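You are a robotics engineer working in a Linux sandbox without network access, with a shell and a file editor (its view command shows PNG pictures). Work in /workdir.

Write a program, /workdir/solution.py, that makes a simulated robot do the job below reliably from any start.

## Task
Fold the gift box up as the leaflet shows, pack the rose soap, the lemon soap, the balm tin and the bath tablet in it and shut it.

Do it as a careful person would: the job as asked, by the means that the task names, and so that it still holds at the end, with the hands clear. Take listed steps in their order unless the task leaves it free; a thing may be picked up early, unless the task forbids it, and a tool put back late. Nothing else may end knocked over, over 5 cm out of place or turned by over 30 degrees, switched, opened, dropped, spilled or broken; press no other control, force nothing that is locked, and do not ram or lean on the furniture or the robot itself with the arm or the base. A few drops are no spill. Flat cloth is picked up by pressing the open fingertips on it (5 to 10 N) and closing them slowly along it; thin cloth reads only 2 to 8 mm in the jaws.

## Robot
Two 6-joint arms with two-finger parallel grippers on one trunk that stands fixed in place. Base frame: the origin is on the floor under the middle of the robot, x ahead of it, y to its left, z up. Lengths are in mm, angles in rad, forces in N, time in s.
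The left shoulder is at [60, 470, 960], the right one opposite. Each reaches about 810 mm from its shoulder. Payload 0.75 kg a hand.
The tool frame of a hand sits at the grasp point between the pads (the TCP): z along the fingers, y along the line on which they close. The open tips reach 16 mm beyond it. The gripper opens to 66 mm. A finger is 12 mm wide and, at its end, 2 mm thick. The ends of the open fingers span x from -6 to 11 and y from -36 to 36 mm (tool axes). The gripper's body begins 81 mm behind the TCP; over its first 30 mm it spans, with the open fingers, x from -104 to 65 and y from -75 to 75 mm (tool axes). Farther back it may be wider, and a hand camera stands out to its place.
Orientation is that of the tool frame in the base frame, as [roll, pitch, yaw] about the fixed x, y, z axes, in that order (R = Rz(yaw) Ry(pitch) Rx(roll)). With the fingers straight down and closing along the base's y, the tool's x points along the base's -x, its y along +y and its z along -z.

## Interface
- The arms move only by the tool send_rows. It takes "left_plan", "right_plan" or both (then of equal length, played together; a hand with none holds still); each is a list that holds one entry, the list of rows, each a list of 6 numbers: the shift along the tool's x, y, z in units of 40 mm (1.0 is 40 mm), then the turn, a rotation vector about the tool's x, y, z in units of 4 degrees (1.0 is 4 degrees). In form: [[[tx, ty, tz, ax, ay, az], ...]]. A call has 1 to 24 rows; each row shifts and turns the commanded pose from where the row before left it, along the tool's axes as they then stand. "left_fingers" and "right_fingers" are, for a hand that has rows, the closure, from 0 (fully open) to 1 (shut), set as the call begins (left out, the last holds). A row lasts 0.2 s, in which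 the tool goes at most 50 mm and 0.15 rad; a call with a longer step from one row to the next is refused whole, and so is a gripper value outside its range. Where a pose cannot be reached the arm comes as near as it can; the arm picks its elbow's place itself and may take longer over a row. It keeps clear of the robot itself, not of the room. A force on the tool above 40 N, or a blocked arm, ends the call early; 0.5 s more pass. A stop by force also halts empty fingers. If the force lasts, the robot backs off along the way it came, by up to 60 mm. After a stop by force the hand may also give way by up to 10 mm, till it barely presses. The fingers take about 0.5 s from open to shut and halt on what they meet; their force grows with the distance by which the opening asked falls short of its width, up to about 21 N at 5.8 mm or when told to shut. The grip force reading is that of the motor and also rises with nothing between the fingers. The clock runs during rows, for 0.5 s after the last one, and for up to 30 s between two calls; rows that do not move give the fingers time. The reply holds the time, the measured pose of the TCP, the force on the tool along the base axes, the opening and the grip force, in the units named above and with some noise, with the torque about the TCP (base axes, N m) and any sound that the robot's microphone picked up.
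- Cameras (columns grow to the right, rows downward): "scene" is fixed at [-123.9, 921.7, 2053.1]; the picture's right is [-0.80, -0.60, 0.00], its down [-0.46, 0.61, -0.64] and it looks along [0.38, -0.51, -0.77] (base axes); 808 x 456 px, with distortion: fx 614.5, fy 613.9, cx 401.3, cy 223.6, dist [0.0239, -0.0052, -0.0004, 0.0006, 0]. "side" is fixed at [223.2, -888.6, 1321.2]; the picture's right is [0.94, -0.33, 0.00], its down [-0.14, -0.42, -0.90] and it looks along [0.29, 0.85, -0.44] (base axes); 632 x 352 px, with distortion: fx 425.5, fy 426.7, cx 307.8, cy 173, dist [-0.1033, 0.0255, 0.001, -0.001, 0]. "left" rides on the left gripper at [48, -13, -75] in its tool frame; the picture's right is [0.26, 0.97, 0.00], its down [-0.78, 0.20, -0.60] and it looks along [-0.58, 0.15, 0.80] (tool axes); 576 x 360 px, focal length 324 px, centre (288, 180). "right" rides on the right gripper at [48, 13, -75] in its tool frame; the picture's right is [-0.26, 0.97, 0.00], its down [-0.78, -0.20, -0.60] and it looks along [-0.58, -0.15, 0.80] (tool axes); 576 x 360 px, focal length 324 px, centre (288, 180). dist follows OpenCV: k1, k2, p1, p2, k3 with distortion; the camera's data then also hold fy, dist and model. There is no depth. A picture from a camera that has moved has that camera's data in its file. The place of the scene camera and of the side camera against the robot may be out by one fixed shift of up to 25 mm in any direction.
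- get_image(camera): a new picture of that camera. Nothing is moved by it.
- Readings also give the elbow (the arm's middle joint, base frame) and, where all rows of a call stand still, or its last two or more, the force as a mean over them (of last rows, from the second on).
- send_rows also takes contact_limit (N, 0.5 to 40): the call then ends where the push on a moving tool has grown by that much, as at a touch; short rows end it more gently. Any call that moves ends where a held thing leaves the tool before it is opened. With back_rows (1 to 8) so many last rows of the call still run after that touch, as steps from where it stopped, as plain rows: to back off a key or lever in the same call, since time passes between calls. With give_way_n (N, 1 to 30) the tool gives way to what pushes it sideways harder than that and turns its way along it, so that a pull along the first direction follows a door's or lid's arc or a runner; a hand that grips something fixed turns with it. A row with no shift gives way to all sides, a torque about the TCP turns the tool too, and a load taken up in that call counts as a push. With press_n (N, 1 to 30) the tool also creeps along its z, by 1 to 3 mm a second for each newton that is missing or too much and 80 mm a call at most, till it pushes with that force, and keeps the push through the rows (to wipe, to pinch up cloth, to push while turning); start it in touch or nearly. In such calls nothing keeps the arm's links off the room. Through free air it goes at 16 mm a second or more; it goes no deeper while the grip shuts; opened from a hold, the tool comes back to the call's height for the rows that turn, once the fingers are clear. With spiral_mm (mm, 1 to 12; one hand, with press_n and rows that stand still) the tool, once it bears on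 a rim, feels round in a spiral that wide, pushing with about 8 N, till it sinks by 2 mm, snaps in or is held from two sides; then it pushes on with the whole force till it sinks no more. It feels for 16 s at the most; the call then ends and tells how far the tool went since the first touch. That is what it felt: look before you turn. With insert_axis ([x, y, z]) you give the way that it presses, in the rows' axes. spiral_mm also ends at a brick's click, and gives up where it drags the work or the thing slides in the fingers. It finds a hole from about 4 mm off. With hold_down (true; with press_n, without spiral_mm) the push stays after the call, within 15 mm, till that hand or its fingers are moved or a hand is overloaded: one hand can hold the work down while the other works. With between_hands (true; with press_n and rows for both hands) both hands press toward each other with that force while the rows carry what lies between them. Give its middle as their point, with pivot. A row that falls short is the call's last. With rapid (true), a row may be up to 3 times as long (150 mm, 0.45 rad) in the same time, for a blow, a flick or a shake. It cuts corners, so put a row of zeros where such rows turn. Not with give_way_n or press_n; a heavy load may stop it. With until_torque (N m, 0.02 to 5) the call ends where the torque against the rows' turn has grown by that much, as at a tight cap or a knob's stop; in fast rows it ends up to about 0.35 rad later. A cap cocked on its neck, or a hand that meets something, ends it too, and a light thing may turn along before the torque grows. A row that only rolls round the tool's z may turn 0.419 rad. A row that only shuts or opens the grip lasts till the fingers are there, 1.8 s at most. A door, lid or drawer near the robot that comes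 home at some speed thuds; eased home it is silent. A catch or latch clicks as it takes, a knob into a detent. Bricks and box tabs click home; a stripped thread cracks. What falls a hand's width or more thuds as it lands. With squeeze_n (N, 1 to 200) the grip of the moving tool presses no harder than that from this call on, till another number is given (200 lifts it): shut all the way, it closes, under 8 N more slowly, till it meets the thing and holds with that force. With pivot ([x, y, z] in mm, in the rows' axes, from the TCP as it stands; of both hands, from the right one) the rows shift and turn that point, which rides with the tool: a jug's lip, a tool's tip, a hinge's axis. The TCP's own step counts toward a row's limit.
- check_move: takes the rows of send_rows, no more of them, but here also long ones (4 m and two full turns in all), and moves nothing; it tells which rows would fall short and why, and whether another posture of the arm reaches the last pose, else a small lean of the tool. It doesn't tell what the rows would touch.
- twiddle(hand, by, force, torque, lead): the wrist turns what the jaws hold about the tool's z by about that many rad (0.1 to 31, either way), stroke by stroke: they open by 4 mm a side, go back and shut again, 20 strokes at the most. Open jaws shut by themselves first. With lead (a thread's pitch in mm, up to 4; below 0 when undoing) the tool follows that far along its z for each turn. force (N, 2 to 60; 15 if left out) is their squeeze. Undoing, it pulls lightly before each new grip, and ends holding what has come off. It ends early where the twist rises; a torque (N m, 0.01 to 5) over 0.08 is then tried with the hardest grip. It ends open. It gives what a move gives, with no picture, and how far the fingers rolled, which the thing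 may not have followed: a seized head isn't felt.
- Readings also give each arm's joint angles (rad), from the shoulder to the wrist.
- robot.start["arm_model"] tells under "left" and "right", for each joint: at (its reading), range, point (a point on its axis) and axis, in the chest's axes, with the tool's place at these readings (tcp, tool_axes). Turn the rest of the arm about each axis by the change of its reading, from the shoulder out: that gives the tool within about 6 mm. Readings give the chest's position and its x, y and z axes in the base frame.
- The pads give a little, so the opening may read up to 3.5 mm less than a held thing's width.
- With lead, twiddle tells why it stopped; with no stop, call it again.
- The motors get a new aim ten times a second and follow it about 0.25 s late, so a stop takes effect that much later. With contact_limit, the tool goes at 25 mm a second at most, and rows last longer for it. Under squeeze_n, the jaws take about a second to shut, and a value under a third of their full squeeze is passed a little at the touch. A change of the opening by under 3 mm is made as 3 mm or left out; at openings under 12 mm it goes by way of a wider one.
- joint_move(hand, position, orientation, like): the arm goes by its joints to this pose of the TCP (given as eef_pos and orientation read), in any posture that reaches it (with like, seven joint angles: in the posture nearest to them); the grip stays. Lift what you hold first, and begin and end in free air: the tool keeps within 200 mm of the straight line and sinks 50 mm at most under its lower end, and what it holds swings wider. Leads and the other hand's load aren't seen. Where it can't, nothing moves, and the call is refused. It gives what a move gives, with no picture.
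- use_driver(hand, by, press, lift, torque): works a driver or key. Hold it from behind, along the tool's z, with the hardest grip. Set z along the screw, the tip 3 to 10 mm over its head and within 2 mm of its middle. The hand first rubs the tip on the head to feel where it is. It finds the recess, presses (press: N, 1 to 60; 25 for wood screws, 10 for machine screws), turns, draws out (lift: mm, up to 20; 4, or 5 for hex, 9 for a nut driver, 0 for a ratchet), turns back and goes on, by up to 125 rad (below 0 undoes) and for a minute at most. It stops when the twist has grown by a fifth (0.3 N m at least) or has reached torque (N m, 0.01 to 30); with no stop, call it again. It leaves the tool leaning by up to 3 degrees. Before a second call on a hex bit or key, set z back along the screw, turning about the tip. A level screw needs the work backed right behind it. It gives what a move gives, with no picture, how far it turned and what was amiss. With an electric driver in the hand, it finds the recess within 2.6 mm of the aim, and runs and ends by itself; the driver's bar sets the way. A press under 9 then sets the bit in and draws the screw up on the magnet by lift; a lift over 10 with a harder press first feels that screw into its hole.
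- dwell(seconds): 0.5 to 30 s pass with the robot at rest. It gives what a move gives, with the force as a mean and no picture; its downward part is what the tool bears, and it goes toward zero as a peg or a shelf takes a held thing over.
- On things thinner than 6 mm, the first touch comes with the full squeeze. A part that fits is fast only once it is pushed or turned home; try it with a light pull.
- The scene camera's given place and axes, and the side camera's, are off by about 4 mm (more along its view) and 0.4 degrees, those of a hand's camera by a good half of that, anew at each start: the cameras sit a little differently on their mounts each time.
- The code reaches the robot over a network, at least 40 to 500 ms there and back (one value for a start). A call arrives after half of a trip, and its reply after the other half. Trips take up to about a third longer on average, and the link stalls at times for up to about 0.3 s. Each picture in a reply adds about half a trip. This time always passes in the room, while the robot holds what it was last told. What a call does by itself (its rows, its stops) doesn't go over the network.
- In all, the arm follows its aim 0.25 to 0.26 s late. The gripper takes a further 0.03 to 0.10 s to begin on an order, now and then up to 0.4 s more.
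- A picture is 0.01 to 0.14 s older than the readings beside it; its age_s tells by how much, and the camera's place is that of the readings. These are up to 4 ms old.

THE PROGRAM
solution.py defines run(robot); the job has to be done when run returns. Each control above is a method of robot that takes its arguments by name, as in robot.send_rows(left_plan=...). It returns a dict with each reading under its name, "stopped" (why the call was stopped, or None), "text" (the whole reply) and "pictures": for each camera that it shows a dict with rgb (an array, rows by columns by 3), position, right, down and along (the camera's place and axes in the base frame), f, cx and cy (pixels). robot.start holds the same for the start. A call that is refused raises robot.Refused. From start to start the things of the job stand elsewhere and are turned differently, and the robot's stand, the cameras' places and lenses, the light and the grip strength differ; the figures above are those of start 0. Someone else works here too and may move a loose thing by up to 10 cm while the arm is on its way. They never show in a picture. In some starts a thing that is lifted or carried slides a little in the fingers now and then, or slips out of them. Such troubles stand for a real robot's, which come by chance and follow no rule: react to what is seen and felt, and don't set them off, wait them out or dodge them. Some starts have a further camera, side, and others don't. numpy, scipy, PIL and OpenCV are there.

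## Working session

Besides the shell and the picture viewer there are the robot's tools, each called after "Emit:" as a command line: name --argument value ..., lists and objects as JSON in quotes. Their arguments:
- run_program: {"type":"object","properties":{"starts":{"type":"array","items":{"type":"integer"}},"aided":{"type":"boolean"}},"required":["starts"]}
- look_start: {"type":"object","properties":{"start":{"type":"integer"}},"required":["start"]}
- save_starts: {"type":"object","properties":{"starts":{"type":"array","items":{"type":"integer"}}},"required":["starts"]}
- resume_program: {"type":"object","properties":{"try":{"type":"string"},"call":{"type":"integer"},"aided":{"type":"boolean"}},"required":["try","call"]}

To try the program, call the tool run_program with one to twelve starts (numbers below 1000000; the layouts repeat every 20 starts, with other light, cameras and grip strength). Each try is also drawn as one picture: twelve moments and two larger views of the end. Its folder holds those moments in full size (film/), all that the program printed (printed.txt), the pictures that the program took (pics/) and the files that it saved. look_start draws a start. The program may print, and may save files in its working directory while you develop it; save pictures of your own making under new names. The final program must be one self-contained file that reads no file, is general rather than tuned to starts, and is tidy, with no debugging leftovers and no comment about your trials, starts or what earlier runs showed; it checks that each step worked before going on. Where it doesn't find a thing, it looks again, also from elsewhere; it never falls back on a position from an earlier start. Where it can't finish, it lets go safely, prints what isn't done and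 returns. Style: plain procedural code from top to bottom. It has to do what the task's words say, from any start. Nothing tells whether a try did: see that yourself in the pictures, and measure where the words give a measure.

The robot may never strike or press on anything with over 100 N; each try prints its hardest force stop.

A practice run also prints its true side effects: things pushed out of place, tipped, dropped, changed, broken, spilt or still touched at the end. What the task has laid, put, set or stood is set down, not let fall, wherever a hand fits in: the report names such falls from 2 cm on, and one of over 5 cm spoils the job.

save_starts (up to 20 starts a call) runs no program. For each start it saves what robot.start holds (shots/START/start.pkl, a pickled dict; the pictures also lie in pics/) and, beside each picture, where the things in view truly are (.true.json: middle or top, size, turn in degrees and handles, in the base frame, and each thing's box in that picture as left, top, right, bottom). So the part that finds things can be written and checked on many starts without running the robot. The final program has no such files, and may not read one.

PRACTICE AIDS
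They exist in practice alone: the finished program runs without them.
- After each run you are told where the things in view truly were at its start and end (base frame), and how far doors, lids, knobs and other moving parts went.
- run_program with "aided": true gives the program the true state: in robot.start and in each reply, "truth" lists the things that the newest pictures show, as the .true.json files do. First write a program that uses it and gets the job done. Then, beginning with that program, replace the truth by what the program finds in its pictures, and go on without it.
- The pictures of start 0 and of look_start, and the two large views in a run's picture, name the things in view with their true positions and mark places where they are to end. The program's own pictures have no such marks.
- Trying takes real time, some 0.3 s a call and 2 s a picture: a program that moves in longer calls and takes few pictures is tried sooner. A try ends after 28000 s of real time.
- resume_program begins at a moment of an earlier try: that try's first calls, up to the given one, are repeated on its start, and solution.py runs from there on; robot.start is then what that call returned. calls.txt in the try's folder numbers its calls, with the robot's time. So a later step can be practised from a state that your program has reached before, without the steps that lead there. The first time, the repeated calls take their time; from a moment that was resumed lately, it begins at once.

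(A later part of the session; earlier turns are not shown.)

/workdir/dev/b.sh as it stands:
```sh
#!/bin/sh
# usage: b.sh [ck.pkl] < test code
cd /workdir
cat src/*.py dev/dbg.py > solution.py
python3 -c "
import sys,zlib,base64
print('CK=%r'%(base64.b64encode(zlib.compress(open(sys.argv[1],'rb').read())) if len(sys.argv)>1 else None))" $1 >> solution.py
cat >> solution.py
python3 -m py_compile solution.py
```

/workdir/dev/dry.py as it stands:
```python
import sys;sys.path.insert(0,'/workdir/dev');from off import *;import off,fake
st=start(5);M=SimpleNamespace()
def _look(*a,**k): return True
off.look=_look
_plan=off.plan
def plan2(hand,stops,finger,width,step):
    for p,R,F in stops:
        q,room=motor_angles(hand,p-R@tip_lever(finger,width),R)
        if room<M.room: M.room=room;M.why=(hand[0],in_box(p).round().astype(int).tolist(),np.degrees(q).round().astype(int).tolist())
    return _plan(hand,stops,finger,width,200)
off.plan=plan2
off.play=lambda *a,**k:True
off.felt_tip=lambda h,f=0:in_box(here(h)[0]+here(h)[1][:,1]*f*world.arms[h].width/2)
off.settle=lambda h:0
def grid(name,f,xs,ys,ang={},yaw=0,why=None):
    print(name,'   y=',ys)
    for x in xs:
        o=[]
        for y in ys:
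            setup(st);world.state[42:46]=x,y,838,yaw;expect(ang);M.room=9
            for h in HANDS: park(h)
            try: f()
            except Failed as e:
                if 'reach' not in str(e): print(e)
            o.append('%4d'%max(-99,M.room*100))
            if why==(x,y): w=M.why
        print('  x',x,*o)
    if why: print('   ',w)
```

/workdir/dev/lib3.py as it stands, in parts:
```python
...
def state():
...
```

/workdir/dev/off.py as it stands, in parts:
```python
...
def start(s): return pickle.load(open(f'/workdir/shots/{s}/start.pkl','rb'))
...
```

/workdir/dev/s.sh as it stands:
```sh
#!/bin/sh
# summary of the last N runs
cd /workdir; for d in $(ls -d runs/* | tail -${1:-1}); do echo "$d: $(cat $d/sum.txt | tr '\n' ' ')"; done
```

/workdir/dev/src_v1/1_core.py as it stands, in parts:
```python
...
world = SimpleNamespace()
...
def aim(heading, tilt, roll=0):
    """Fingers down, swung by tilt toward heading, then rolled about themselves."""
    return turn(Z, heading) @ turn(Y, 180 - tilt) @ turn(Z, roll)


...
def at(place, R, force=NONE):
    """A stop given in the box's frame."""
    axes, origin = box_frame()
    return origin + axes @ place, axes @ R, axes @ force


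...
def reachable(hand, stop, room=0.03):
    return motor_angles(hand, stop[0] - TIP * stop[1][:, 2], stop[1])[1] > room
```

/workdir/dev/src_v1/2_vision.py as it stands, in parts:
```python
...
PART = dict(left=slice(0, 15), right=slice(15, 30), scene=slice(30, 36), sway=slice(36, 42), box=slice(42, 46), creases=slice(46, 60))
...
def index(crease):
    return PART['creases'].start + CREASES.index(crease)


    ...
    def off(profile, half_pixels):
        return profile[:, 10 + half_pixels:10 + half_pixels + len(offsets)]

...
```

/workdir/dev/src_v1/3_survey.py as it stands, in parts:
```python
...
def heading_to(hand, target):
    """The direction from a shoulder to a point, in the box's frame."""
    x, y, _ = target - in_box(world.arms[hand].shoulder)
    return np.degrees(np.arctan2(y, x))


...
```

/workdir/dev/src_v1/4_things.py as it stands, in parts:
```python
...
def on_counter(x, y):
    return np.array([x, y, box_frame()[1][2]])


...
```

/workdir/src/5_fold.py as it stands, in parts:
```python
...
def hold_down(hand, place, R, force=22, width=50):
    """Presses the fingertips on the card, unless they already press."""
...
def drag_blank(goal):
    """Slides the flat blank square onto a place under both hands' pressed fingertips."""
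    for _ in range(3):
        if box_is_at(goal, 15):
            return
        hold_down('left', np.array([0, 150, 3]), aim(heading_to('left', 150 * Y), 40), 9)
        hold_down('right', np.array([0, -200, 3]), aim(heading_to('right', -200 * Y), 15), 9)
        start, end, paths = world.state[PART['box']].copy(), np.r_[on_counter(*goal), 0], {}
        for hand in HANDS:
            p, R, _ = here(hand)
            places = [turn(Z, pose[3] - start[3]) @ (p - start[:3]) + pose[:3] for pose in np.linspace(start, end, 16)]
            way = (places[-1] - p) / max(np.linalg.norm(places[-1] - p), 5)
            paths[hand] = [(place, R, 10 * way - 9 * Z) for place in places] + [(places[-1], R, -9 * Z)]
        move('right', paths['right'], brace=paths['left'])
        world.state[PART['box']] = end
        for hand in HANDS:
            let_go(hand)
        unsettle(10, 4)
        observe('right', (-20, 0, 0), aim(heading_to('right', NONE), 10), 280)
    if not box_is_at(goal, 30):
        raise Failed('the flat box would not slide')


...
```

```bash
cd /workdir; python3 - <<'E'
import re
p='src/5_fold.py';s=open(p).read()
old=s[s.index("        hold_down('left', np.array([0, 150, 3])"):s.index("        start, end, paths =")]
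new='''        for hand, place in (('left', np.array([0, 150, 3])), ('right', np.array([0, -200, 3]))):
            poses = [aim(heading_to(hand, place), tilt) for tilt in range(15, 46, 5)]
            hold_down(hand, place, next((R for R in poses if reachable(hand, at(place, R), 0.15)), poses[-1]), 9)
'''
s=s.replace(old,new);open(p,'w').write(s)
E
cat dev/off.py; cat > /tmp/t2.py <<'E'
import sys;sys.path.insert(0,'/workdir/dev');from dry import *
off.grip=lambda h,w,*a,**k:(setattr(world.arms[h],'width',w),2)[1]
_s=off.setup
L=[(532,-156,7,357),(529,-156,8,357),(384,-102,9,257),(382,-101,4,207),(335,-254,11,207),(410,-100,0,257),(366,-205,4,207),(410,-200,0,257),(506,-102,6,357),(332,-98,-2,207),(436,-235,-4,257),(379,-99,-16,257),(460,-101,0,307),(388,-149,-5,257),(510,-100,0,357),(483,-256,-7,307),(483,-100,-21,357),(383,-158,-17,257),(397,-53,-8,257),(434,-258,-16,307)]
import dry
for i,(x,y,yaw,e) in enumerate(L):
    def su(st): _s(st);world.locked={};world.edge=e
    dry.setup=su
    grid(str(i),lambda:drag_blank((e+85,max(-100,-100+0.9*(e-335)))),(x,),(y-30,y,y+30),yaw=yaw,why=(x,y))
E
python3 /tmp/t2.py | paste - - - | cut -c1-150
```

```text
"""offline harness: loads src into one namespace"""
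import glob,pickle,json,numpy as np,time
np.set_printoptions(precision=1,suppress=True,linewidth=220)
exec(compile(''.join(open(f).read() for f in sorted(glob.glob('/workdir/src/*.py'))),'src','exec'))
class Pics:
    def get_image(s,camera): return {'pictures':{camera:s.pic}}
def setup(st):
    world.robot=Pics();world.reply=st;world.clicks=0;world.arms={h:new_arm(st,h) for h in HANDS};world.state=np.zeros(60);world.cov=np.diag(SPREAD**2);world.state[PART['box']]=400,0,COUNTER_HEIGHT,0
def start(s): return pickle.load(open(f'/workdir/shots/{s}/start.pkl','rb'))
def truth(s): return {x['name']:x for f in glob.glob(f'/workdir/shots/{s}/pics/*.true.json') for x in json.load(open(f))['things']}
def draw(shot,state,sc=1):
    im=np.ascontiguousarray(cv2.resize(shot.rgb[...,::-1].clip(0,255).astype(np.uint8),None,fx=sc,fy=sc))
    pa,fl,px,nr,cut=visible_rim(shot,state)
    if len(px):
        o,f=match_rim(shot,px,nr,cut,3)
        for u,g in zip(px,f&(np.abs(o)<1.5)): cv2.circle(im,tuple(int(v) for v in np.round((u+.5)*sc-.5)),1,(0,255,255) if g else (0,0,255),-1)
    return im
0    y= (-186, -156, -126)	  x 532    8   10    0	    ('l', [6, 142, 28], [46, 54, 41, 0, 60, 0])
1    y= (-186, -156, -126)	  x 529    0    1    2	    ('l', [6, 142, 100], [47, 53, 28, 0, 73, 0])
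2    y= (-132, -102, -72)	  x 384   41   40   40	    ('r', [-62, -188, 6], [-32, 1, 132, 3, 32, -8])
3    y= (-131, -101, -71)	  x 382   39   38   38	    ('r', [10, -196, 6], [-38, -6, 140, 6, 31, -16])
4    y= (-284, -254, -224)	  x 335    1    6   11	    ('l', [2, 140, 26], [67, 56, 35, 0, 74, 0])
5    y= (-130, -100, -70)	  x 410   29   40   40	    ('r', [-58, -195, 6], [-32, 1, 132, 3, 32, -8])
6    y= (-235, -205, -175)	  x 366    5    9   25	    ('l', [5, 140, 100], [61, 46, 39, 0, 79, 0])
7    y= (-230, -200, -170)	  x 410    3    6    9	    ('l', [6, 141, 26], [56, 56, 36, 0, 74, 0])
8    y= (-132, -102, -72)	  x 506    7    9   21	    ('l', [7, 142, 100], [44, 47, 39, 0, 80, 0])
9    y= (-128, -98, -68)	  x 332   38   37   37	    ('r', [9, -194, 6], [-37, -6, 140, 2, 30, -6])
10    y= (-265, -235, -205)	  x 436   -4    0    3	    ('l', [6, 143, 100], [55, 56, 26, 0, 69, 0])
11    y= (-129, -99, -69)	  x 379   23   38   40	    ('l', [9, 144, 100], [50, 33, 63, 0, 69, 0])
12    y= (-131, -101, -71)	  x 460    9   23   32	    ('l', [7, 142, 100], [46, 39, 52, 0, 73, 0])
13    y= (-179, -149, -119)	  x 388    7   23   38	    ('l', [7, 142, 100], [54, 39, 53, 0, 73, 0])
14    y= (-130, -100, -70)	  x 510    0    1   13	    ('l', [8, 143, 100], [43, 53, 27, 0, 85, 0])
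15    y= (-286, -256, -226)	  x 483   -5  -12    1	    ('l', [-122, 288, 11], [51, 24, 111, 49, 1, -50])
16    y= (-130, -100, -70)	  x 483    8    9    9	    ('l', [10, 146, 27], [42, 54, 39, 0, 67, 0])
17    y= (-188, -158, -128)	  x 383    3    6   21	    ('l', [9, 144, 100], [53, 48, 35, 0, 81, 0])
18    y= (-83, -53, -23)	  x 397   40   40   40	    ('r', [-13, -244, 6], [-31, 1, 132, -2, 32, 6])
19    y= (-288, -258, -228)	  x 434   -7    2    2	    ('l', [-117, 281, 10], [50, 24, 107, 16, 10, -19])
```

```bash
cd /workdir; cat src/4_things.py; grep -n -A28 "^## 10@" runs/093_start0/out.txt | cut -c1-150; 
```

```text
# ---------------------------------------------------------------- the toiletries and the counter

# Hue and its tolerance, least saturation, and the length and width of the coloured part.
THINGS = {'rose soap': (334, 30, 0.06, 52, 36), 'lemon soap': (55, 14, 0.2, 52, 36),
          'balm tin': (220, 14, 0.22, 31, 31), 'bath tablet': (276, 23, 0.15, 42, 42)}
THING_HEIGHT = 18


def colour_of(shot, name):
    """The pixels that have a thing's colour, once the picture's greys are made grey."""
    hue, tolerance, saturation = THINGS[name][:3]
    grey = shot.rgb[(shot.card < 0) & (np.ptp(shot.rgb, axis=2) < 0.18 * shot.light)]
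    balance = np.median(grey / grey.mean(1, keepdims=True), 0) if len(grey) > 500 else 1
    hsv = cv2.cvtColor(cv2.GaussianBlur(shot.rgb, (0, 0), 0.8) / np.float32(255 * balance), cv2.COLOR_RGB2HSV)
    return np.float32((np.abs((hsv[..., 0] - hue + 180) % 360 - 180) < tolerance) & (hsv[..., 1] > saturation) & (hsv[..., 2] > 0.2))


def spot(shot, name, middle, reach):
    """Where a thing lies within reach of a point on the counter: its place and the heading of its length, or None."""
    (length, width), coloured, cell = THINGS[name][3:], colour_of(shot, name), 1 if reach < 200 else 2
    grid = counter_grid(middle, reach, cell)
    mask = sample(coloured, project(shot, shot.camera, grid + THING_HEIGHT * Z)) > 0.5
    if name != 'balm tin':
        mask &= sample(coloured, project(shot, shot.camera, grid + Z)) > 0.5
    mask = cv2.morphologyEx(np.uint8(mask), cv2.MORPH_OPEN, np.ones((3, 3)))
    mask = cv2.morphologyEx(mask, cv2.MORPH_CLOSE, np.ones((1 + 12 // cell,) * 2))
    best = (0.3 if shot.name in HANDS else 0.6, None)
    for contour in cv2.findContours(mask, cv2.RETR_EXTERNAL, cv2.CHAIN_APPROX_NONE)[0]:
        points = grid[contour[:, 0, 1], contour[:, 0, 0], :2].astype(np.float32)
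        centre, (a, b), heading = cv2.minAreaRect(points)
        area = cv2.contourArea(cv2.convexHull(points)) / (length * width * (0.95 if length > width else 0.785))
        misfit = abs(max(a, b) / length - 1) + abs(min(a, b) / width - 1) + abs(area - 1) / 2
        if misfit < best[0] and centre[0] < world.edge + 330:
            best = (misfit, (np.array([*centre, middle[2]]), heading + 90 * (a < b) if length > width else None))
    return best[1]


def find_edge(shots):
    """The x of the counter's front edge, where its speckled stone begins."""
    grid = counter_grid(box_frame()[1] - (160, 0, 0), 330, 2)[125:200]
    votes = np.zeros(len(grid))
    for shot in shots:
        pixels = project(shot, camera_pose(shot, world.state), grid)
        light, card = sample(shot.light, pixels), sample(shot.card, pixels)
        speckle = cv2.blur(np.abs(np.diff(light, axis=1, prepend=0)), (9, 1)) / (light + 20)
        for i in range(7, len(grid) - 7):
            stone, floor = slice(i, i + 6), slice(i - 7, i - 1)
            votes[i] += np.sum((card[stone].mean(0) < -0.6) & (card[floor].max(0) < 0.5) & (light[floor].min(0) > 0)
                               & (speckle[stone].min(0) > 1.5 * np.median(speckle[floor], 0))
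                               & (light[i:i + 2].mean(0) > 1.12 * light[i - 3:i - 1].mean(0)))
    if votes.max() < 20:
        raise Failed("the counter's edge was not found")
    return grid[np.argmax(votes), 0, 0] - 1


def glance(name):
    shot = take_picture(name)
    shot.camera = camera_pose(shot, world.state)
    return shot


def on_counter(x, y):
    return np.array([x, y, box_frame()[1][2]])


def find_things(names, y):
    """Notes where things lie, looking along the counter with the left hand's camera, first at y, and with the scene camera."""
    missing = list(names)
    for camera, shift in (('left', 0), ('scene', 0), ('left', 120), ('left', -150), ('left', -300), ('scene', 0)):
        middle = on_counter(world.edge + 130, np.clip(y + shift, -150, 520))
        if camera == 'left':
            travel('left', viewpoint('left', in_box(middle), aim(heading_to('left', in_box(middle)), 15), 320), 170, width=FULL_WIDTH)
        else:
            park('left', 700)
        shot = glance(camera)
        for name in list(missing):
            found = spot(shot, name, middle, 400)
            if found:
                world.things[name] = found
                missing.remove(name)
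        if not missing:
            return
    raise Failed(f'the {missing[0]} was not found')


def thing_stop(place, heading, lean, height):
    """The left hand's stop at a thing whose length points along heading, with the fingertips at a height over its underside."""
    R = turn(Z, heading - 90) @ turn(X, -lean) @ aim(0, 0, 90)
    return place + (height - low_corner(R)[2]) * Z + 8 * R[:, 2] * (1, 1, 0), R, NONE


def grasp_for(name, goal):
    """The heading and the least lean at which the left hand reaches both a thing and its goal."""
    place, heading = world.things[name]
    headings = (90, 110, 130) if heading is None else sorted((heading % 180, heading % 180 - 180, heading % 180 + 180), key=lambda h: abs(h - 100))
    for lean in range(8, 40, 4):
        for heading in headings:
            if all(reachable('left', thing_stop(*where, lean, height), 0.08) for where in ((place, heading), goal) for height in (3, 70)):
                return heading, lean
    raise Failed(f'the {name} is out of reach')


def pick(name, goal):
    """Takes a thing in the left hand, looking at it from just above first. Returns how it is held, or None if it is not."""
    for _ in range(4):
        place, (heading, lean) = world.things[name][0], grasp_for(name, goal)
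        travel('left', thing_stop(place + 25 * np.r_[unit(heading), 0], heading, lean, 75), 90, width=FULL_WIDTH)
        found = spot(glance('left'), name, place, 130)
        if not found:
            find_things([name], place[1])
            continue
        world.things[name] = found
        if np.linalg.norm(found[0] - place) < 20:
            break
    else:
        return None
    place, (heading, lean) = found[0], grasp_for(name, goal)
    size = max(THINGS[name][4], 41 * (found[1] is None))
    move('left', [thing_stop(place, heading, lean, height) for height in (35, 3)], width=size + 20, step=12, rest=1)
    if abs(grip('left', 0, 5, squeeze_n=10) - size + 1) < 5:
        return place, heading, lean
    grip('left', FULL_WIDTH, squeeze_n=200)
    move('left', [thing_stop(place, heading, lean, 60)])
    return None


def shift_thing(name, goal, clearance):
    """Sets a thing down at goal (place, heading), carrying it no higher than it must."""
    for _ in range(5):
        held = pick(name, goal)
        if not held:
            continue
        (place, heading, lean), size = held, world.reply['left_opening']
        world.things[name] = goal[0], world.things[name][1] and goal[1]
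        way = [thing_stop(place, heading, lean, 3 + clearance), thing_stop(*goal, lean, 3 + clearance - (goal[0] - place)[2]),
               thing_stop(*goal, lean, 14), thing_stop(*goal, lean, 2)]
        try:
            move('left', way, step=20, rest=1, slip_ends=True)
            arrived = world.reply['left_opening'] > size - 8
        except Failed:
            arrived = False
            if world.reply['left_opening'] > size - 8:
                move('left', [way[0], thing_stop(place, heading, lean, 2)], step=12, rest=1)
        grip('left', min(size + 16, FULL_WIDTH), squeeze_n=200)
        move('left', [here('left', 60 * Z)])
        if arrived:
            return
        find_things([name], (place + goal[0])[1] / 2)
    raise Failed(f'the {name} could not be carried')


def clear_things(line):
    """Puts the things that lie where the box is to be folded into a row beyond a line on the left."""
    for name in sorted(THINGS, key=lambda name: -world.things[name][0][1]):
        place = world.things[name][0]
        if place[1] < line:
            others = np.array([world.things[other][0] for other in THINGS if other != name])
            row = [on_counter(world.edge + x, line + y) for y in (25, 75) for x in (240, 175, 110, 45)]
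            shift_thing(name, (max(row, key=lambda p: min(np.linalg.norm(others - p, axis=1).min(), 60)), 90), 27)
    park('left')


239:## 10@324:F
240-== checkpoint 11 call 324
241-325 l[2 -8 75] e[1 1 2] o50
242-328 l[0 78 22] e[1 0 0] o44
243-329 grip l 0->8.6 box(398,-44 y-3 t5)
244-330 l[0 78 22] e[1 2 -1] o9 box(447,42 y0 t6)
245-331 grip l 44->43.6 box(447,41 y0 t0) top=80
246-334 LOOK left n1 hits115 0.77 m0.00 s[12] [439.5  38.7 838.3   0.2] 
247-336 LOOK left n1 hits159 0.78 m0.01 s[30] [439.9  38.8 838.1   0.2] 
248--- pick lemon soap
249-339 l[-48 252 3] e[0 -2 1] o56
250-340 grip l 0->35.3
251-342 grip l 51->51.5
252-343 l[-30 -33 67] e[-1 -1 2] o52 box(445,41 y0 t0)
253-345 LOOK left n1 hits161 0.77 m0.01 s[28] [439.2  39.1 838.    0. ] 
254--- pick rose soap
255-349 l[82 248 6] e[-1 -1 1] o56
256-350 grip l 0->35.3
257-352 grip l 51->51.1
258-355 LOOK left n1 hits161 0.76 m0.04 s[-10] [439.4  39.1 837.9  -0.1] 
259--- pick balm tin
260-358 l[17 250 4] e[0 -1 -1] o61
261-359 grip l 0->0.0
262-360 grip l 66->65.9
263--- pick balm tin
264--- find_things
265-364 l[-94 277 167] e[1 -1 -1] o66 nw=95
266-368 l[-48 203 5] e[1 -1 0] o61
267-369 grip l 0->39.6
```

```bash
cd /workdir; python3 - <<'E'
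p='src/5_fold.py';s=open(p).read()
s=s.replace('''    """Slides the flat blank square onto a place under both hands' pressed fingertips."""
    for _ in range(3):''','''    """Slides the flat blank square onto a place under both hands' pressed fingertips, a hand's length at a time."""
    for _ in range(5):''')
s=s.replace('''        start, end, paths = world.state[PART['box']].copy(), np.r_[on_counter(*goal), 0], {}
''','''        start, paths = world.state[PART['box']].copy(), {}
        shift = on_counter(*goal) - start[:3]
        end = np.r_[start[:3] + shift * min(1, 130 / np.linalg.norm(shift)), 0]
''')
open(p,'w').write(s)
E
python3 /tmp/t2.py | paste - - - | cut -c1-150 | grep -E "^(1|4|10|15|19) "; sh dev/b.sh </dev/null; cat src/6_lid.py
```

```text
1    y= (-186, -156, -126)	  x 529    0    1    2	    ('l', [6, 142, 100], [47, 53, 28, 0, 73, 0])
4    y= (-284, -254, -224)	  x 335    1    6   11	    ('l', [2, 140, 26], [67, 56, 35, 0, 74, 0])
10    y= (-265, -235, -205)	  x 436    7    0    3	    ('l', [6, 143, 100], [55, 56, 26, 0, 69, 0])
15    y= (-286, -256, -226)	  x 483   -5   -3    6	    ('l', [-91, 247, 11], [52, 31, 98, 3, 7, -3])
19    y= (-288, -258, -228)	  x 434   -1    7    2	    ('l', [-100, 253, 10], [52, 29, 99, 7, 13, -8])
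# ---------------------------------------------------------------- the lid

def lid_frame(back, lid):
    """The middle of the lid's crease, and axes across the lid, along it and out of its inner face."""
    cos, sin = unit(back + lid)
    return np.r_[0, (-81.5, 1.5) + 43.2 * unit(180 - back)], np.array([X, (0, -cos, sin), (0, sin, cos)]).T


def lid_stop(lid_angles, place, R, force=NONE):
    """A stop whose place and force are given along the lid's axes."""
    origin, axes = lid_frame(*lid_angles)
    return at(origin + axes @ place, R, axes @ force)


def lid_angles():
    return angle('back'), angle('lid')


def hold_tray():
    hold_down('left', np.array([0, 0, 3]), aim(-90, 30))


def observe_lid(guesses=({},)):
    origin, axes = lid_frame(*lid_angles())
    observe('right', origin + axes @ (0, 115, 0), aim(90, 0, 0), 250, guesses)


def lift_lid():
    """Presses a finger's pad against the flat flap's edge and leads that edge up round the lid's crease."""
    R, length, push = aim(90, 12, 90), 187.3, 7
    finger, rim = np.sign(-R[1, 1]), np.array([0, -312, -low_corner(R)[2]])
    travel('right', at(rim + (0, -8, 25), R), 80, finger, 30)
    move('right', [at(rim + (0, -8, 3), R), at(rim + (0, -8, -1), R, -8 * Z), at(rim - 8 * Y, R, -3 * Z), at(rim + 2 * Y, R, 3 * (Y - Z))],
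         finger, step=4)
    move('right', [at(rim, R, push * Y - 3 * Z)], finger, step=4, rest=1, brace=braced('left', push * Y))
    crease = rim + (length + np.clip((felt_tip('right', finger) - rim)[1], -5, 5)) * Y

    def arc(degrees, effort=1, clear=0):
        cos, sin = unit(degrees)
        along, normal = np.array([0, -cos, sin]), np.array([0, sin, cos])
        force = np.interp(degrees, (0, 17, 45), (0, 1, 0.5)) * normal - push * along - 3 * max(0, 1 - degrees / 10) * Z
        return crease + (length + clear) * along, R, effort * force

    for low, high in ((0, 6), (6, 20), (20, 40), (40, 55)):
        move('right', [at(*arc(a)) for a in np.linspace(low, high, 7)[1:]], finger, step=6, brace=braced('left', arc(high)[2]))
        if (felt_tip('right', finger) - arc(high)[0])[1] > 14:
            settle('right')
            move('right', [here('right'), here('right', (0, -10, 30))], step=10, brace=braced('left', NONE))
            break
    else:
        move('right', [at(*arc(55, 0.3)), at(*arc(43, 0, 6)), at(*arc(27, 0, 14))], finger, step=6, brace=braced('left', NONE))
    unsettle()
    expect({'lid': 0.55 * (high - 10)}, 10)


def raise_back():
    """Takes hold of the lifted lid and draws the back wall up by it."""
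    def stop(back, lid, pull=0, along=162):
        return lid_stop((back, lid), (0, along, 0), aim(90, np.clip(90 - back - lid, -5, 40), 90), pull * Y)

    travel('right', stop(0, 4, 0, 210), 170, -1, 60)
    move('right', [stop(0, lid, 0, 160) for lid in (4, 20, 35, 55)], -1, step=15)
    move('right', [stop(0, 55)], 0, 0, rest=3)
    move('right', [stop(*a) for a in ((0, 55, 4), (15, 55, 7), (30, 50, 6), (45, 45, 6), (60, 40, 6), (45, 30), (28, 25))], step=8)
    grip('right', FULL_WIDTH)
    move('right', [stop(28, 25, 0, 215)])
    unsettle()
    expect({'back': 28, 'lid': 18}, 8)


def fold_back():
    hold_tray()
    for attempt in range(6):
        observe_lid([{'back': back, 'lid': lid} for back, lid in ((0, 0), (0, 10), (0, 22), (15, 20), (28, 18))])
        if angle('back') > 18:
            return
        if sum(lid_angles()) > 9:
            raise_back()
        else:
            lift_lid()
    raise Failed('the back wall would not rise')


def twist_wing(s):
    """Pinches a wing from beyond the lid's end and turns it in round its crease."""
    lid = lid_angles()

    def stop(degrees, along=115):
        out, up = 22 * unit(degrees)
        return lid_stop(lid, (s * (72 + out), along, up), aim(90, 90 - sum(lid), 90 - s * degrees))

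    start = angle(WINGS[s])
    travel('right', stop(start, 215), 200, width=FULL_WIDTH)
    move('right', [stop(start)], step=15)
    grip('right', 0)
    move('right', [stop(degrees) for degrees in (*np.linspace(start, 110, 10), 95, 80, 68, 55)], step=8)
    grip('right', 24)
    move('right', [stop(55, 200)])
    unsettle()
    expect({WINGS[s]: 52})


def crush_wing(s):
    """Pushes a wing over and squeezes it flat onto the lid, so that it springs back to a right angle."""
    lid, start = lid_angles(), angle(WINGS[s])

    def pose(roll):
        return aim(90, 90 - sum(lid), 90 - s * (roll - 180))

    def stop(degrees, roll, push, off=1.5, along=114):
        out, up = 29 * unit(degrees) + off * unit(degrees - 90) - 8 * unit(roll)
        return lid_stop(lid, (s * (72 + out), along, up), pose(roll), s * push * unit(degrees + 90)[0] * X)

    finger = np.sign(pose(180)[:, 1] @ lid_frame(*lid)[1][:, 2])
    travel('right', stop(start, 118, 0, 14, 205), 200, finger, FULL_WIDTH)
    move('right', [stop(start, 118, 0, 14)], finger, step=15)
    move('right', [stop(degrees, 118, push) for degrees, push in zip(np.linspace(start, 100, 4), (0, 3, 5, 6))] + [stop(118, 122, 6)],
         finger, step=5, brace=braced('left', -8 * s * X))
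    grip('right', 0, 5, squeeze_n=10)
    move('right', [lid_stop(lid, (42 * s, 114, 2), pose(150)), lid_stop(lid, (47 * s, 114, 2), pose(178))], step=5, rest=1,
         brace=braced('left', NONE))
    grip('right', 0, squeeze_n=200)
    grip('right', 30)
    move('right', [lid_stop(lid, (47 * s, 205, 2), pose(178))])
    unsettle()
    expect({WINGS[s]: 90})


WINGS = {-1: 'near wing', 1: 'far wing'}


def fold_wing(s):
    hold_tray()
    for attempt in range(6):
        observe_lid(each(WINGS[s], (0, 30, 52, 75, 92)))
        if stands(WINGS[s], 86 - attempt):
            return
        (twist_wing if angle(WINGS[s]) < 40 else crush_wing)(s)
    raise Failed(f'the {WINGS[s]} would not stay in')


def twist_flap():
    """Pinches the flap and turns it in round its crease."""
    rest = lid_angles()
    low = (rest[0] - 6, rest[1] - 6)

    def stop(lid, degrees, off=0):
        origin, axes = lid_frame(*lid)
        R = turn(X, 90 - sum(lid) - degrees) @ turn(Y, -35) @ aim(90, 0, 90)
        return at(origin + axes @ np.r_[-5, (153.3, 0) + 12 * unit(degrees)] - off * R[:, 2], R)

    start = angle('flap')
    travel('right', stop(rest, start, 58), 200, width=FULL_WIDTH)
    move('right', [stop(rest, start)], step=15)
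    grip('right', 0)
    move('right', [stop(low, degrees) for degrees in (*np.linspace(start, 110, 10)[1:], 95, 80)] + [stop(rest, 55)], step=8)
    grip('right', 40)
    move('right', [stop(rest, 55, 58)])
    unsettle()
    expect({'flap': 54})


def fold_flap():
    hold_tray()
    for attempt in range(4):
        observe_lid(each('flap', (0, 30, 55)))
        if stands('flap', 42):
            return
        twist_flap()
    raise Failed('the flap would not stay in')


# ---------------------------------------------------------------- shutting

def push_stop(back, lid, push=0, along=75, off=1.5):
    """The right hand's stop with both fingertips against the lid's outer face."""
    origin, axes = lid_frame(back, lid)
    R = aim(90, 50, 0)
    return at(origin + axes @ (0, along, -off) + R[:, 0] * np.interp(back + lid, (130, 150), (5.5, -8.5)), R, push * axes[:, 2])


def tuck_stop(lid, along, pad, push=0, pull=0, off=1.5):
    """The left hand's stop with its back finger on the lid's outer face, meeting it at the angle pad."""
    return lid_stop((88, lid), (0, along, -off), aim(-90, pad + lid - 182, -90), np.array([0, -pull, push]))


def raise_lid():
    """Pushes the lid up and over while the left hand holds the front wall down."""
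    back, lid = lid_angles()
    hold_down('left', np.array([0, 79, 44]), aim(-90, 45), 14)
    travel('right', at((0, -300, 110), aim(90, 50, 0)), 230, width=50)
    move('right', [at((0, -260, 85), aim(90, 50, 0)), push_stop(back, lid, 0, 85, 14), push_stop(back, lid, 0, 85)], step=15)
    way = ((40, 28, 1, 82), (55, 34, 1.5, 78), (70, 40, 2, 75), (82, 44, 2, 75), (90, 48, 2.5, 75), (91, 55, 3, 75))
    move('right', [push_stop(max(b, back), max(l, min(lid, 55)), push, along) for b, l, push, along in way], step=7)
    move('right', [(*push_stop(90, 56)[:2], -3.5 * Z)])
    settle('left')
    move('left', [here('left'), here('left', (0, 0, 5)), here('left', (0, 30, 22)), here('left', (0, 80, 65))], step=15)


def tuck_lid():
    """Takes the lid over with the left hand, steers the flap in behind the front wall and presses the lid down."""
    def backstop(force):
        return [at((0, -86, 34), aim(90, 60, 0), force * Y)]

    move('left', [at((0, 140, 170), aim(-90, 35, -90)), tuck_stop(57, 135, 160, off=25)], -1, FULL_WIDTH, step=20)
    move('left', [tuck_stop(57, 135, 160), tuck_stop(65, 135, 150, 1.5)], -1, step=6)
    move('right', [push_stop(90, 57, 0, 60, 15), at((0, -105, 70), aim(90, 60, 0)), at((0, -100, 34), aim(90, 60, 0))] + backstop(0), step=10)
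    move('left', [tuck_stop(67, 135, 115, 1.5)], -1, step=6)
    move('left', [tuck_stop(67, 135, 115, 1.5)], -1, 47, rest=1)
    for lid, along, push, pull in ((67, 122, 1.5, 5), (67, 110, 1.5, 9), (76, 110, 2, 9), (85, 110, 2.5, 9)):
        move('left', [tuck_stop(lid, along, 115, push, pull)], -1, step=4, brace=backstop(0.65 * pull))
    move('left', [tuck_stop(86, 110, 96, 3)], -1, step=4, brace=backstop(0))
    move('left', [tuck_stop(88, 110, 90, 4)], -1, step=4, rest=1)
    move('left', [tuck_stop(86, 110, 90, off=off) for off in (4, 60)], -1, step=8, brace=[at((0, -125, 60), aim(90, 60, 0))])
    unsettle(8, 3)


def press_lid():
    """Presses the lid home with the fingertips half on it and half on the front wall, so that it ends flush."""
    hold_down('left', np.array([0, 73, 46]), aim(-90, 0), 14)
    let_go('left')


def shut():
    states = [dict(back=88, lid=lid, flap=89) for lid in (91, 85)] + [dict(back=b, lid=l, flap=55) for b, l in ((45, 40), (15, 20))]
    observe_lid([{}] + states)
    for _ in range(6):
        tucked = sum(lid_angles()) > 160
        if tucked:
            press_lid()
        else:
            raise_lid()
            tuck_lid()
        expect(states[0], 6)
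        observe('left', (0, 40, 40), aim(-90, 10), 260, states)
        if tucked and sum(lid_angles()) > 175:
            return
    raise Failed('the lid would not stay shut')
```

Emit:
run_program --starts '[4,11,19]' --aided true

```text
start 4: the program ran to its end; ended at 333 s after 140 calls; force stops 0; side effects: none; picture: runs/094_start4/film.png
truly, at the start (base frame, mm): gift box middle [335.0, -254.0, 839.0], turned -169.0 degrees; rose soap middle [393.0, 54.0, 847.0], turned -87.0 degrees; gift box inside top [335.0, -255.0, 841.0], turned -169.0 degrees; lemon soap middle [304.0, -17.0, 847.0], turned -83.0 degrees; balm tin middle [404.0, -11.0, 847.0], turned 5.0 degrees; bath tablet middle [320.0, 83.0, 847.0], turned -5.0 degrees; gift box inner wall middle [307.0, -104.0, 839.0], turned to 0.0 degrees (shut 90.0, open 0.0); gift box front wall middle [316.0, -152.0, 839.0], turned to -0.0 degrees (shut 90.0, open 0.0); gift box wall top middle [311.0, -128.0, 839.0], turned to 0.0 degrees (shut 90.0, open 0.0); gift box right front ear middle [219.0, -168.0, 839.0], turned to -0.0 degrees (shut 90.0, open 0.0); gift box right side middle [238.0, -272.0, 839.0], turned to 0.0 degrees (shut 90.0, open 0.0); gift box left front ear middle [412.0, -132.0, 839.0], turned to -0.0 degrees (shut 90.0, open 0.0); UV steriliser start button middle [493.0, 150.0, 868.0], slid to -0.0 (shut 0.0, open 2.0); gift box left side middle [431.0, -236.0, 839.0], turned to 0.0 degrees (shut 90.0, open 0.0); gift box back wall middle [354.0, -355.0, 839.0], turned to -0.0 degrees (shut 90.0, open 0.0); gift box right back ear middle [258.0, -373.0, 839.0], turned to 0.0 degrees (shut 90.0, open 0.0)
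truly, at the end (base frame, mm): gift box middle [289.0, -97.0, 840.0], turned 179.0 degrees; rose soap middle [379.0, 289.0, 847.0], turned -90.0 degrees; gift box inside top [289.0, -98.0, 841.0], turned 179.0 degrees; lemon soap middle [249.0, 287.0, 847.0], turned -89.0 degrees; balm tin middle [314.0, 289.0, 847.0], turned -12.0 degrees; bath tablet middle [443.0, 290.0, 847.0], turned -7.0 degrees; gift box right back ear middle [190.0, -198.0, 840.0], turned to 0.0 degrees (shut 90.0, open 0.0); gift box right side middle [191.0, -95.0, 840.0], turned to 0.0 degrees (shut 90.0, open 0.0); gift box back wall middle [288.0, -200.0, 840.0], turned to 0.0 degrees (shut 90.0, open 0.0); gift box right lid wing middle [198.0, -300.0, 840.0], turned to 0.1 degrees (shut 90.0, open 0.0); gift box lid middle [287.0, -298.0, 840.0], turned to -0.0 degrees (shut 90.0, open 0.0); gift box right front ear middle [193.0, 10.0, 840.0], turned to 0.0 degrees (shut 90.0, open 0.0); gift box front wall middle [291.0, 7.0, 840.0], turned to 0.1 degrees (shut 90.0, open 0.0); gift box left back ear middle [386.0, -201.0, 840.0], turned to 0.0 degrees (shut 90.0, open 0.0); gift box left side middle [388.0, -98.0, 840.0], turned to 0.0 degrees (shut 90.0, open 0.0); gift box wall top middle [291.0, 31.0, 840.0], turned to -0.0 degrees (shut 90.0, open 0.0)
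truly, parts that move: gift box inner wall turns from 90 (shut) to 0 (open) degrees: 0 at the start, 0 to 0 on the way, 0 at the end; gift box front wall turns from 90 (shut) to 0 (open) degrees: -0 at the start, -0 to 0.1 on the way, 0.1 at the end; gift box wall top turns from 90 (shut) to 0 (open) degrees: 0 at the start, 0 to 0 on the way, -0 at the end; gift box right front ear turns from 90 (shut) to 0 (open) degrees: -0 at the start, -0 to -0 on the way, 0 at the end; gift box right side turns from 90 (shut) to 0 (open) degrees: 0 at the start, 0 to 0 on the way, 0 at the end; gift box left front ear turns from 90 (shut) to 0 (open) degrees: -0 at the start, -0 to -0 on the way, 0 at the end; UV steriliser start button slides from 0 (shut) to 2 (open) mm: -0 at the start, -0 to -0 on the way, -0 at the end; gift box left side turns from 90 (shut) to 0 (open) degrees: 0 at the start, 0 to 0 on the way, 0 at the end
Stopped, since the right hand was stopped (out of reach). Not done: the near side, the far side, the back ears, the front ears, the front wall, the back wall, the near wing, the far wing, the flap, packing, shutting

start 11: the program ran to its end; ended at 1062 s after 411 calls; force stops 0; side effects: none; picture: runs/094_start11/film.png
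truly, at the start (base frame, mm): gift box middle [379.0, -99.0, 839.0], turned 164.0 degrees; rose soap middle [429.0, 284.0, 847.0], turned -80.0 degrees; gift box inside top [378.0, -101.0, 841.0], turned 164.0 degrees; lemon soap middle [345.0, 170.0, 847.0], turned -99.0 degrees; balm tin middle [458.0, 175.0, 847.0], turned -3.0 degrees; bath tablet middle [348.0, 273.0, 847.0], turned -23.0 degrees; gift box right side middle [284.0, -72.0, 839.0], turned to -0.0 degrees (shut 90.0, open 0.0); gift box right front ear middle [314.0, 29.0, 839.0], turned to -0.0 degrees (shut 90.0, open 0.0); gift box right back ear middle [256.0, -171.0, 839.0], turned to 0.0 degrees (shut 90.0, open 0.0); gift box front wall middle [407.0, 0.0, 839.0], turned to -0.0 degrees (shut 90.0, open 0.0); gift box wall top middle [414.0, 24.0, 839.0], turned to -0.0 degrees (shut 90.0, open 0.0); gift box back wall middle [350.0, -198.0, 839.0], turned to -0.0 degrees (shut 90.0, open 0.0); gift box inner wall middle [421.0, 48.0, 839.0], turned to 0.0 degrees (shut 90.0, open 0.0); gift box left side middle [473.0, -126.0, 839.0], turned to 0.0 degrees (shut 90.0, open 0.0); gift box right lid wing middle [237.0, -271.0, 839.0], turned to 0.0 degrees (shut 90.0, open 0.0); gift box left front ear middle [502.0, -25.0, 839.0], turned to -0.0 degrees (shut 90.0, open 0.0)
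truly, at the end (base frame, mm): gift box middle [380.0, 286.0, 839.0], turned -178.0 degrees; rose soap middle [409.0, 247.0, 850.0], turned -89.0 degrees; gift box inside top [380.0, 284.0, 841.0], turned -178.0 degrees; lemon soap middle [348.0, 245.0, 850.0], turned -88.0 degrees; balm tin middle [344.0, 298.0, 850.0], turned 0.0 degrees; bath tablet middle [407.0, 299.0, 850.0], turned -22.0 degrees; gift box wall top middle [378.0, 365.0, 883.0], turned to 87.8 degrees (shut 90.0, open 0.0); gift box right front ear middle [328.0, 363.0, 862.0], turned to 89.5 degrees (shut 90.0, open 0.0); gift box front wall middle [378.0, 368.0, 861.0], turned to 89.3 degrees (shut 90.0, open 0.0); gift box inner wall middle [378.0, 361.0, 862.0], turned to 91.2 degrees (shut 90.0, open 0.0); gift box right side middle [303.0, 284.0, 861.0], turned to 88.9 degrees (shut 90.0, open 0.0); gift box left front ear middle [427.0, 366.0, 861.0], turned to 89.5 degrees (shut 90.0, open 0.0); gift box left side middle [457.0, 288.0, 861.0], turned to 89.0 degrees (shut 90.0, open 0.0); gift box right back ear middle [325.0, 191.0, 861.0], turned to 52.1 degrees (shut 90.0, open 0.0); gift box left back ear middle [434.0, 208.0, 861.0], turned to 86.0 degrees (shut 90.0, open 0.0); UV steriliser start button middle [543.0, 350.0, 868.0], slid to -0.0 (shut 0.0, open 2.0)
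truly, parts that move: gift box right side turns from 90 (shut) to 0 (open) degrees: -0 at the start, -0 to 157.8 on the way, 88.9 at the end; gift box right front ear turns from 90 (shut) to 0 (open) degrees: -0 at the start, -68.7 to 167.5 on the way, 89.5 at the end; gift box right back ear turns from 90 (shut) to 0 (open) degrees: 0 at the start, -63.2 to 165.8 on the way, 52.1 at the end; gift box front wall turns from 90 (shut) to 0 (open) degrees: -0 at the start, -0 to 91.4 on the way, 89.3 at the end; gift box wall top turns from 90 (shut) to 0 (open) degrees: -0 at the start, -0 to 91.4 on the way, 87.8 at the end; gift box back wall turns from 90 (shut) to 0 (open) degrees: -0 at the start, -1.3 to 68.8 on the way, 5.6 at the end; gift box inner wall turns from 90 (shut) to 0 (open) degrees: 0 at the start, 0 to 103.1 on the way, 91.2 at the end; gift box left side turns from 90 (shut) to 0 (open) degrees: 0 at the start, 0 to 159 on the way, 89 at the end
The box is folded, packed and shut.

start 19: the program ran to its end; ended at 1453 s after 764 calls; force stops 1, the hardest at 43 N; side effects: none; picture: runs/094_start19/film.png
truly, at the start (base frame, mm): gift box middle [434.0, -258.0, 839.0], turned 164.0 degrees; rose soap middle [497.0, 76.0, 847.0], turned -85.0 degrees; gift box inside top [434.0, -259.0, 841.0], turned 164.0 degrees; lemon soap middle [409.0, -16.0, 847.0], turned -78.0 degrees; balm tin middle [485.0, -11.0, 847.0], turned -6.0 degrees; bath tablet middle [422.0, 79.0, 847.0], turned 20.0 degrees; gift box right side middle [340.0, -231.0, 839.0], turned to 0.0 degrees (shut 90.0, open 0.0); gift box right front ear middle [369.0, -130.0, 839.0], turned to -0.0 degrees (shut 90.0, open 0.0); gift box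 right back ear middle [312.0, -330.0, 839.0], turned to 0.0 degrees (shut 90.0, open 0.0); gift box front wall middle [462.0, -158.0, 839.0], turned to -0.0 degrees (shut 90.0, open 0.0); gift box wall top middle [469.0, -134.0, 839.0], turned to 0.0 degrees (shut 90.0, open 0.0); gift box inner wall middle [476.0, -111.0, 839.0], turned to 0.0 degrees (shut 90.0, open 0.0); gift box back wall middle [406.0, -357.0, 839.0], turned to -0.0 degrees (shut 90.0, open 0.0); gift box right lid wing middle [294.0, -430.0, 839.0], turned to 0.0 degrees (shut 90.0, open 0.0); gift box left side middle [529.0, -285.0, 839.0], turned to 0.0 degrees (shut 90.0, open 0.0); gift box left front ear middle [557.0, -183.0, 839.0], turned to -0.0 degrees (shut 90.0, open 0.0)
truly, at the end (base frame, mm): gift box middle [390.0, -38.0, 840.0], turned 178.0 degrees; rose soap middle [481.0, 295.0, 847.0], turned -90.0 degrees; gift box inside top [389.0, -40.0, 841.0], turned 178.0 degrees; lemon soap middle [349.0, 290.0, 847.0], turned -90.0 degrees; balm tin middle [413.0, 294.0, 847.0], turned -27.0 degrees; bath tablet middle [545.0, 295.0, 847.0], turned 21.0 degrees; gift box lid flap middle [381.0, -333.0, 840.0], turned to 0.1 degrees (shut 90.0, open 0.0); gift box right lid wing middle [296.0, -240.0, 840.0], turned to 0.1 degrees (shut 90.0, open 0.0); gift box lid middle [384.0, -240.0, 839.0], turned to -0.0 degrees (shut 90.0, open 0.0); gift box left lid wing middle [472.0, -245.0, 840.0], turned to 1.1 degrees (shut 90.0, open 0.0); gift box right back ear middle [333.0, -118.0, 863.0], turned to 84.3 degrees (shut 90.0, open 0.0); gift box back wall middle [387.0, -142.0, 839.0], turned to -0.0 degrees (shut 90.0, open 0.0); gift box left back ear middle [443.0, -120.0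, 865.0], turned to 85.7 degrees (shut 90.0, open 0.0); wax pot's bail middle [625.0, -580.0, 899.0], turned to -0.0 degrees (shut 0.0, open 180.0); gift box inner wall middle [393.0, 84.0, 873.0], turned to 75.6 degrees (shut 90.0, open 0.0); gift box wall top middle [393.0, 88.0, 851.0], turned to 19.4 degrees (shut 90.0, open 0.0)
truly, parts that move: gift box right side turns from 90 (shut) to 0 (open) degrees: 0 at the start, 0 to 157.5 on the way, 83.7 at the end; gift box right front ear turns from 90 (shut) to 0 (open) degrees: -0 at the start, -67.9 to 163.6 on the way, 84.5 at the end; gift box right back ear turns from 90 (shut) to 0 (open) degrees: 0 at the start, -62.9 to 165.6 on the way, 84.3 at the end; gift box front wall turns from 90 (shut) to 0 (open) degrees: -0 at the start, -0.9 to 91.8 on the way, 12.7 at the end; gift box wall top turns from 90 (shut) to 0 (open) degrees: 0 at the start, -10.3 to 65.8 on the way, 19.4 at the end; gift box inner wall turns from 90 (shut) to 0 (open) degrees: 0 at the start, 0 to 137 on the way, 75.6 at the end; gift box back wall turns from 90 (shut) to 0 (open) degrees: -0 at the start, -1.4 to 12.8 on the way, -0 at the end; gift box right lid wing turns from 90 (shut) to 0 (open) degrees: 0 at the start, 0 to 0.1 on the way, 0.1 at the end
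Stopped, since the front wall would not lock. Not done: the front wall, the back wall, the near wing, the far wing, the flap, packing, shutting
```

```bash
cd /workdir; sh dev/s.sh 3; tail -32 runs/094_start4/out.txt | cut -c1-250
```

```text
runs/094_start11: 0@31:f 1@46:pp 2@68:S 3@121:ttS 4@152:EE 5@192:EE 6@242:tRO 7@267:LB 8@288:TC 9@310:TC 10@323:F 11@374:pppp 12@408:UP END t1061 back 6 lid 8 flap 53 {'nbe': 51, 'back': 6, 'fbe': 86, 'inner': 91, 'top': 88, 'flap': 53, 'lid': 8} 
runs/094_start19: 0@29:f 1@58:pppp 2@91:S 3@125:tS 4@156:EE 5@196:EE 6@764:tROOOOOO<429:the front wall would not lock>OOO<543:the box has moved>OOOOROO<758:the front wall would not lock> END t1452 back 0 lid 0 flap 0 {'near': 84, 'nbe': 85, 'nfe': 85, 'far': 81, 'front': 13, 'back': 0, 'fbe': 87, 'ffe': 84, 'inner': 76, 'top': 19} 
runs/094_start4: 0@28:f 1@67:pppppf 2@140:S<107:the right hand was stopped (out of reach)><112:the right hand was stopped (out of reach)>S<121:the right hand was stopped (out of reach)>S<135:the right hand was stopped (out of reach)><140:the right hand was stopped (out of reach)> END t331 back 0 lid 0 flap 0 {} 
94 r[-2 -179 6] e[-7 4 0] o50 box(291,-100 y-1 t0)
95 l[8 151 74] e[1 -1 1] o50
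96 r[2 -190 75] e[-1 0 0] o50
99 LOOK right n1 hits273 0.80 m0.00 s[170] [285.4 -99.8 837.9  -0.5] 
102 l[15 15 10] e[0 2 -3] o50
104 LOOK right n4 hits218 0.66 m0.00 s[133, 102, -177] [ 285.2 -101.2  837.9   -0.1] 
-- bend_side near -1
FAILED the right hand was stopped (out of reach)
107 r[-48 -62 15] e[-80 -6 -17] o50
109 l[15 45 78] e[3 -1 3] o50
FAILED the right hand was stopped (out of reach)
113 LOOK scene n1 hits361 0.74 m0.00 s[335] [285.5 -97.1 838.3  -0.5] near=8/0 nw=8/0
116 l[15 15 10] e[0 2 -3] o50
117 r[-142 -100 83] e[-1 0 0] o66 box(290,-98 y-1 t0)
118 LOOK right n4 hits205 0.68 m0.00 s[132, 110, -181] [284.7 -99.6 838.3   0.1] nw=8/0
-- bend_side near -1
FAILED the right hand was stopped (out of reach)
121 r[-48 -62 15] e[-79 -2 -16] o50
123 l[16 46 77] e[3 -1 2] o50
126 r[-124 -76 84] e[-1 1 1] o50
128 LOOK scene n1 hits413 0.85 m0.00 s[385] [285.  -95.7 838.7  -0.5] nw=15/0 fw=-4/0
130 l[15 15 10] e[-1 2 -3] o50
132 LOOK right n4 hits203 0.67 m0.00 s[130, 103, -171] [284.2 -98.7 838.8   0. ] nw=15/0
-- bend_side near -1
FAILED the right hand was stopped (out of reach)
135 r[-48 -62 15] e[-78 1 -17] o50
137 l[15 46 77] e[4 -1 3] o50
FAILED the right hand was stopped (out of reach)
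## 2@140:S<107:the right hand was stopped (out of reach)><112:the right hand was stopped (out of reach)>S<121:the right hand was stopped (out of reach)>S<135:the right hand was stopped (out of reach)><140:the right hand was stopped (out of reach)>
== checkpoint 3 call 140
PRINT Stopped, since the right hand was stopped (out of reach). Not done: the near side, the far side, the back ears, the front ears, the front wall, the back wall, the near wing, the far wing, the flap, packing, shutting
## END t331 back 0 lid 0 flap 0 {}
```

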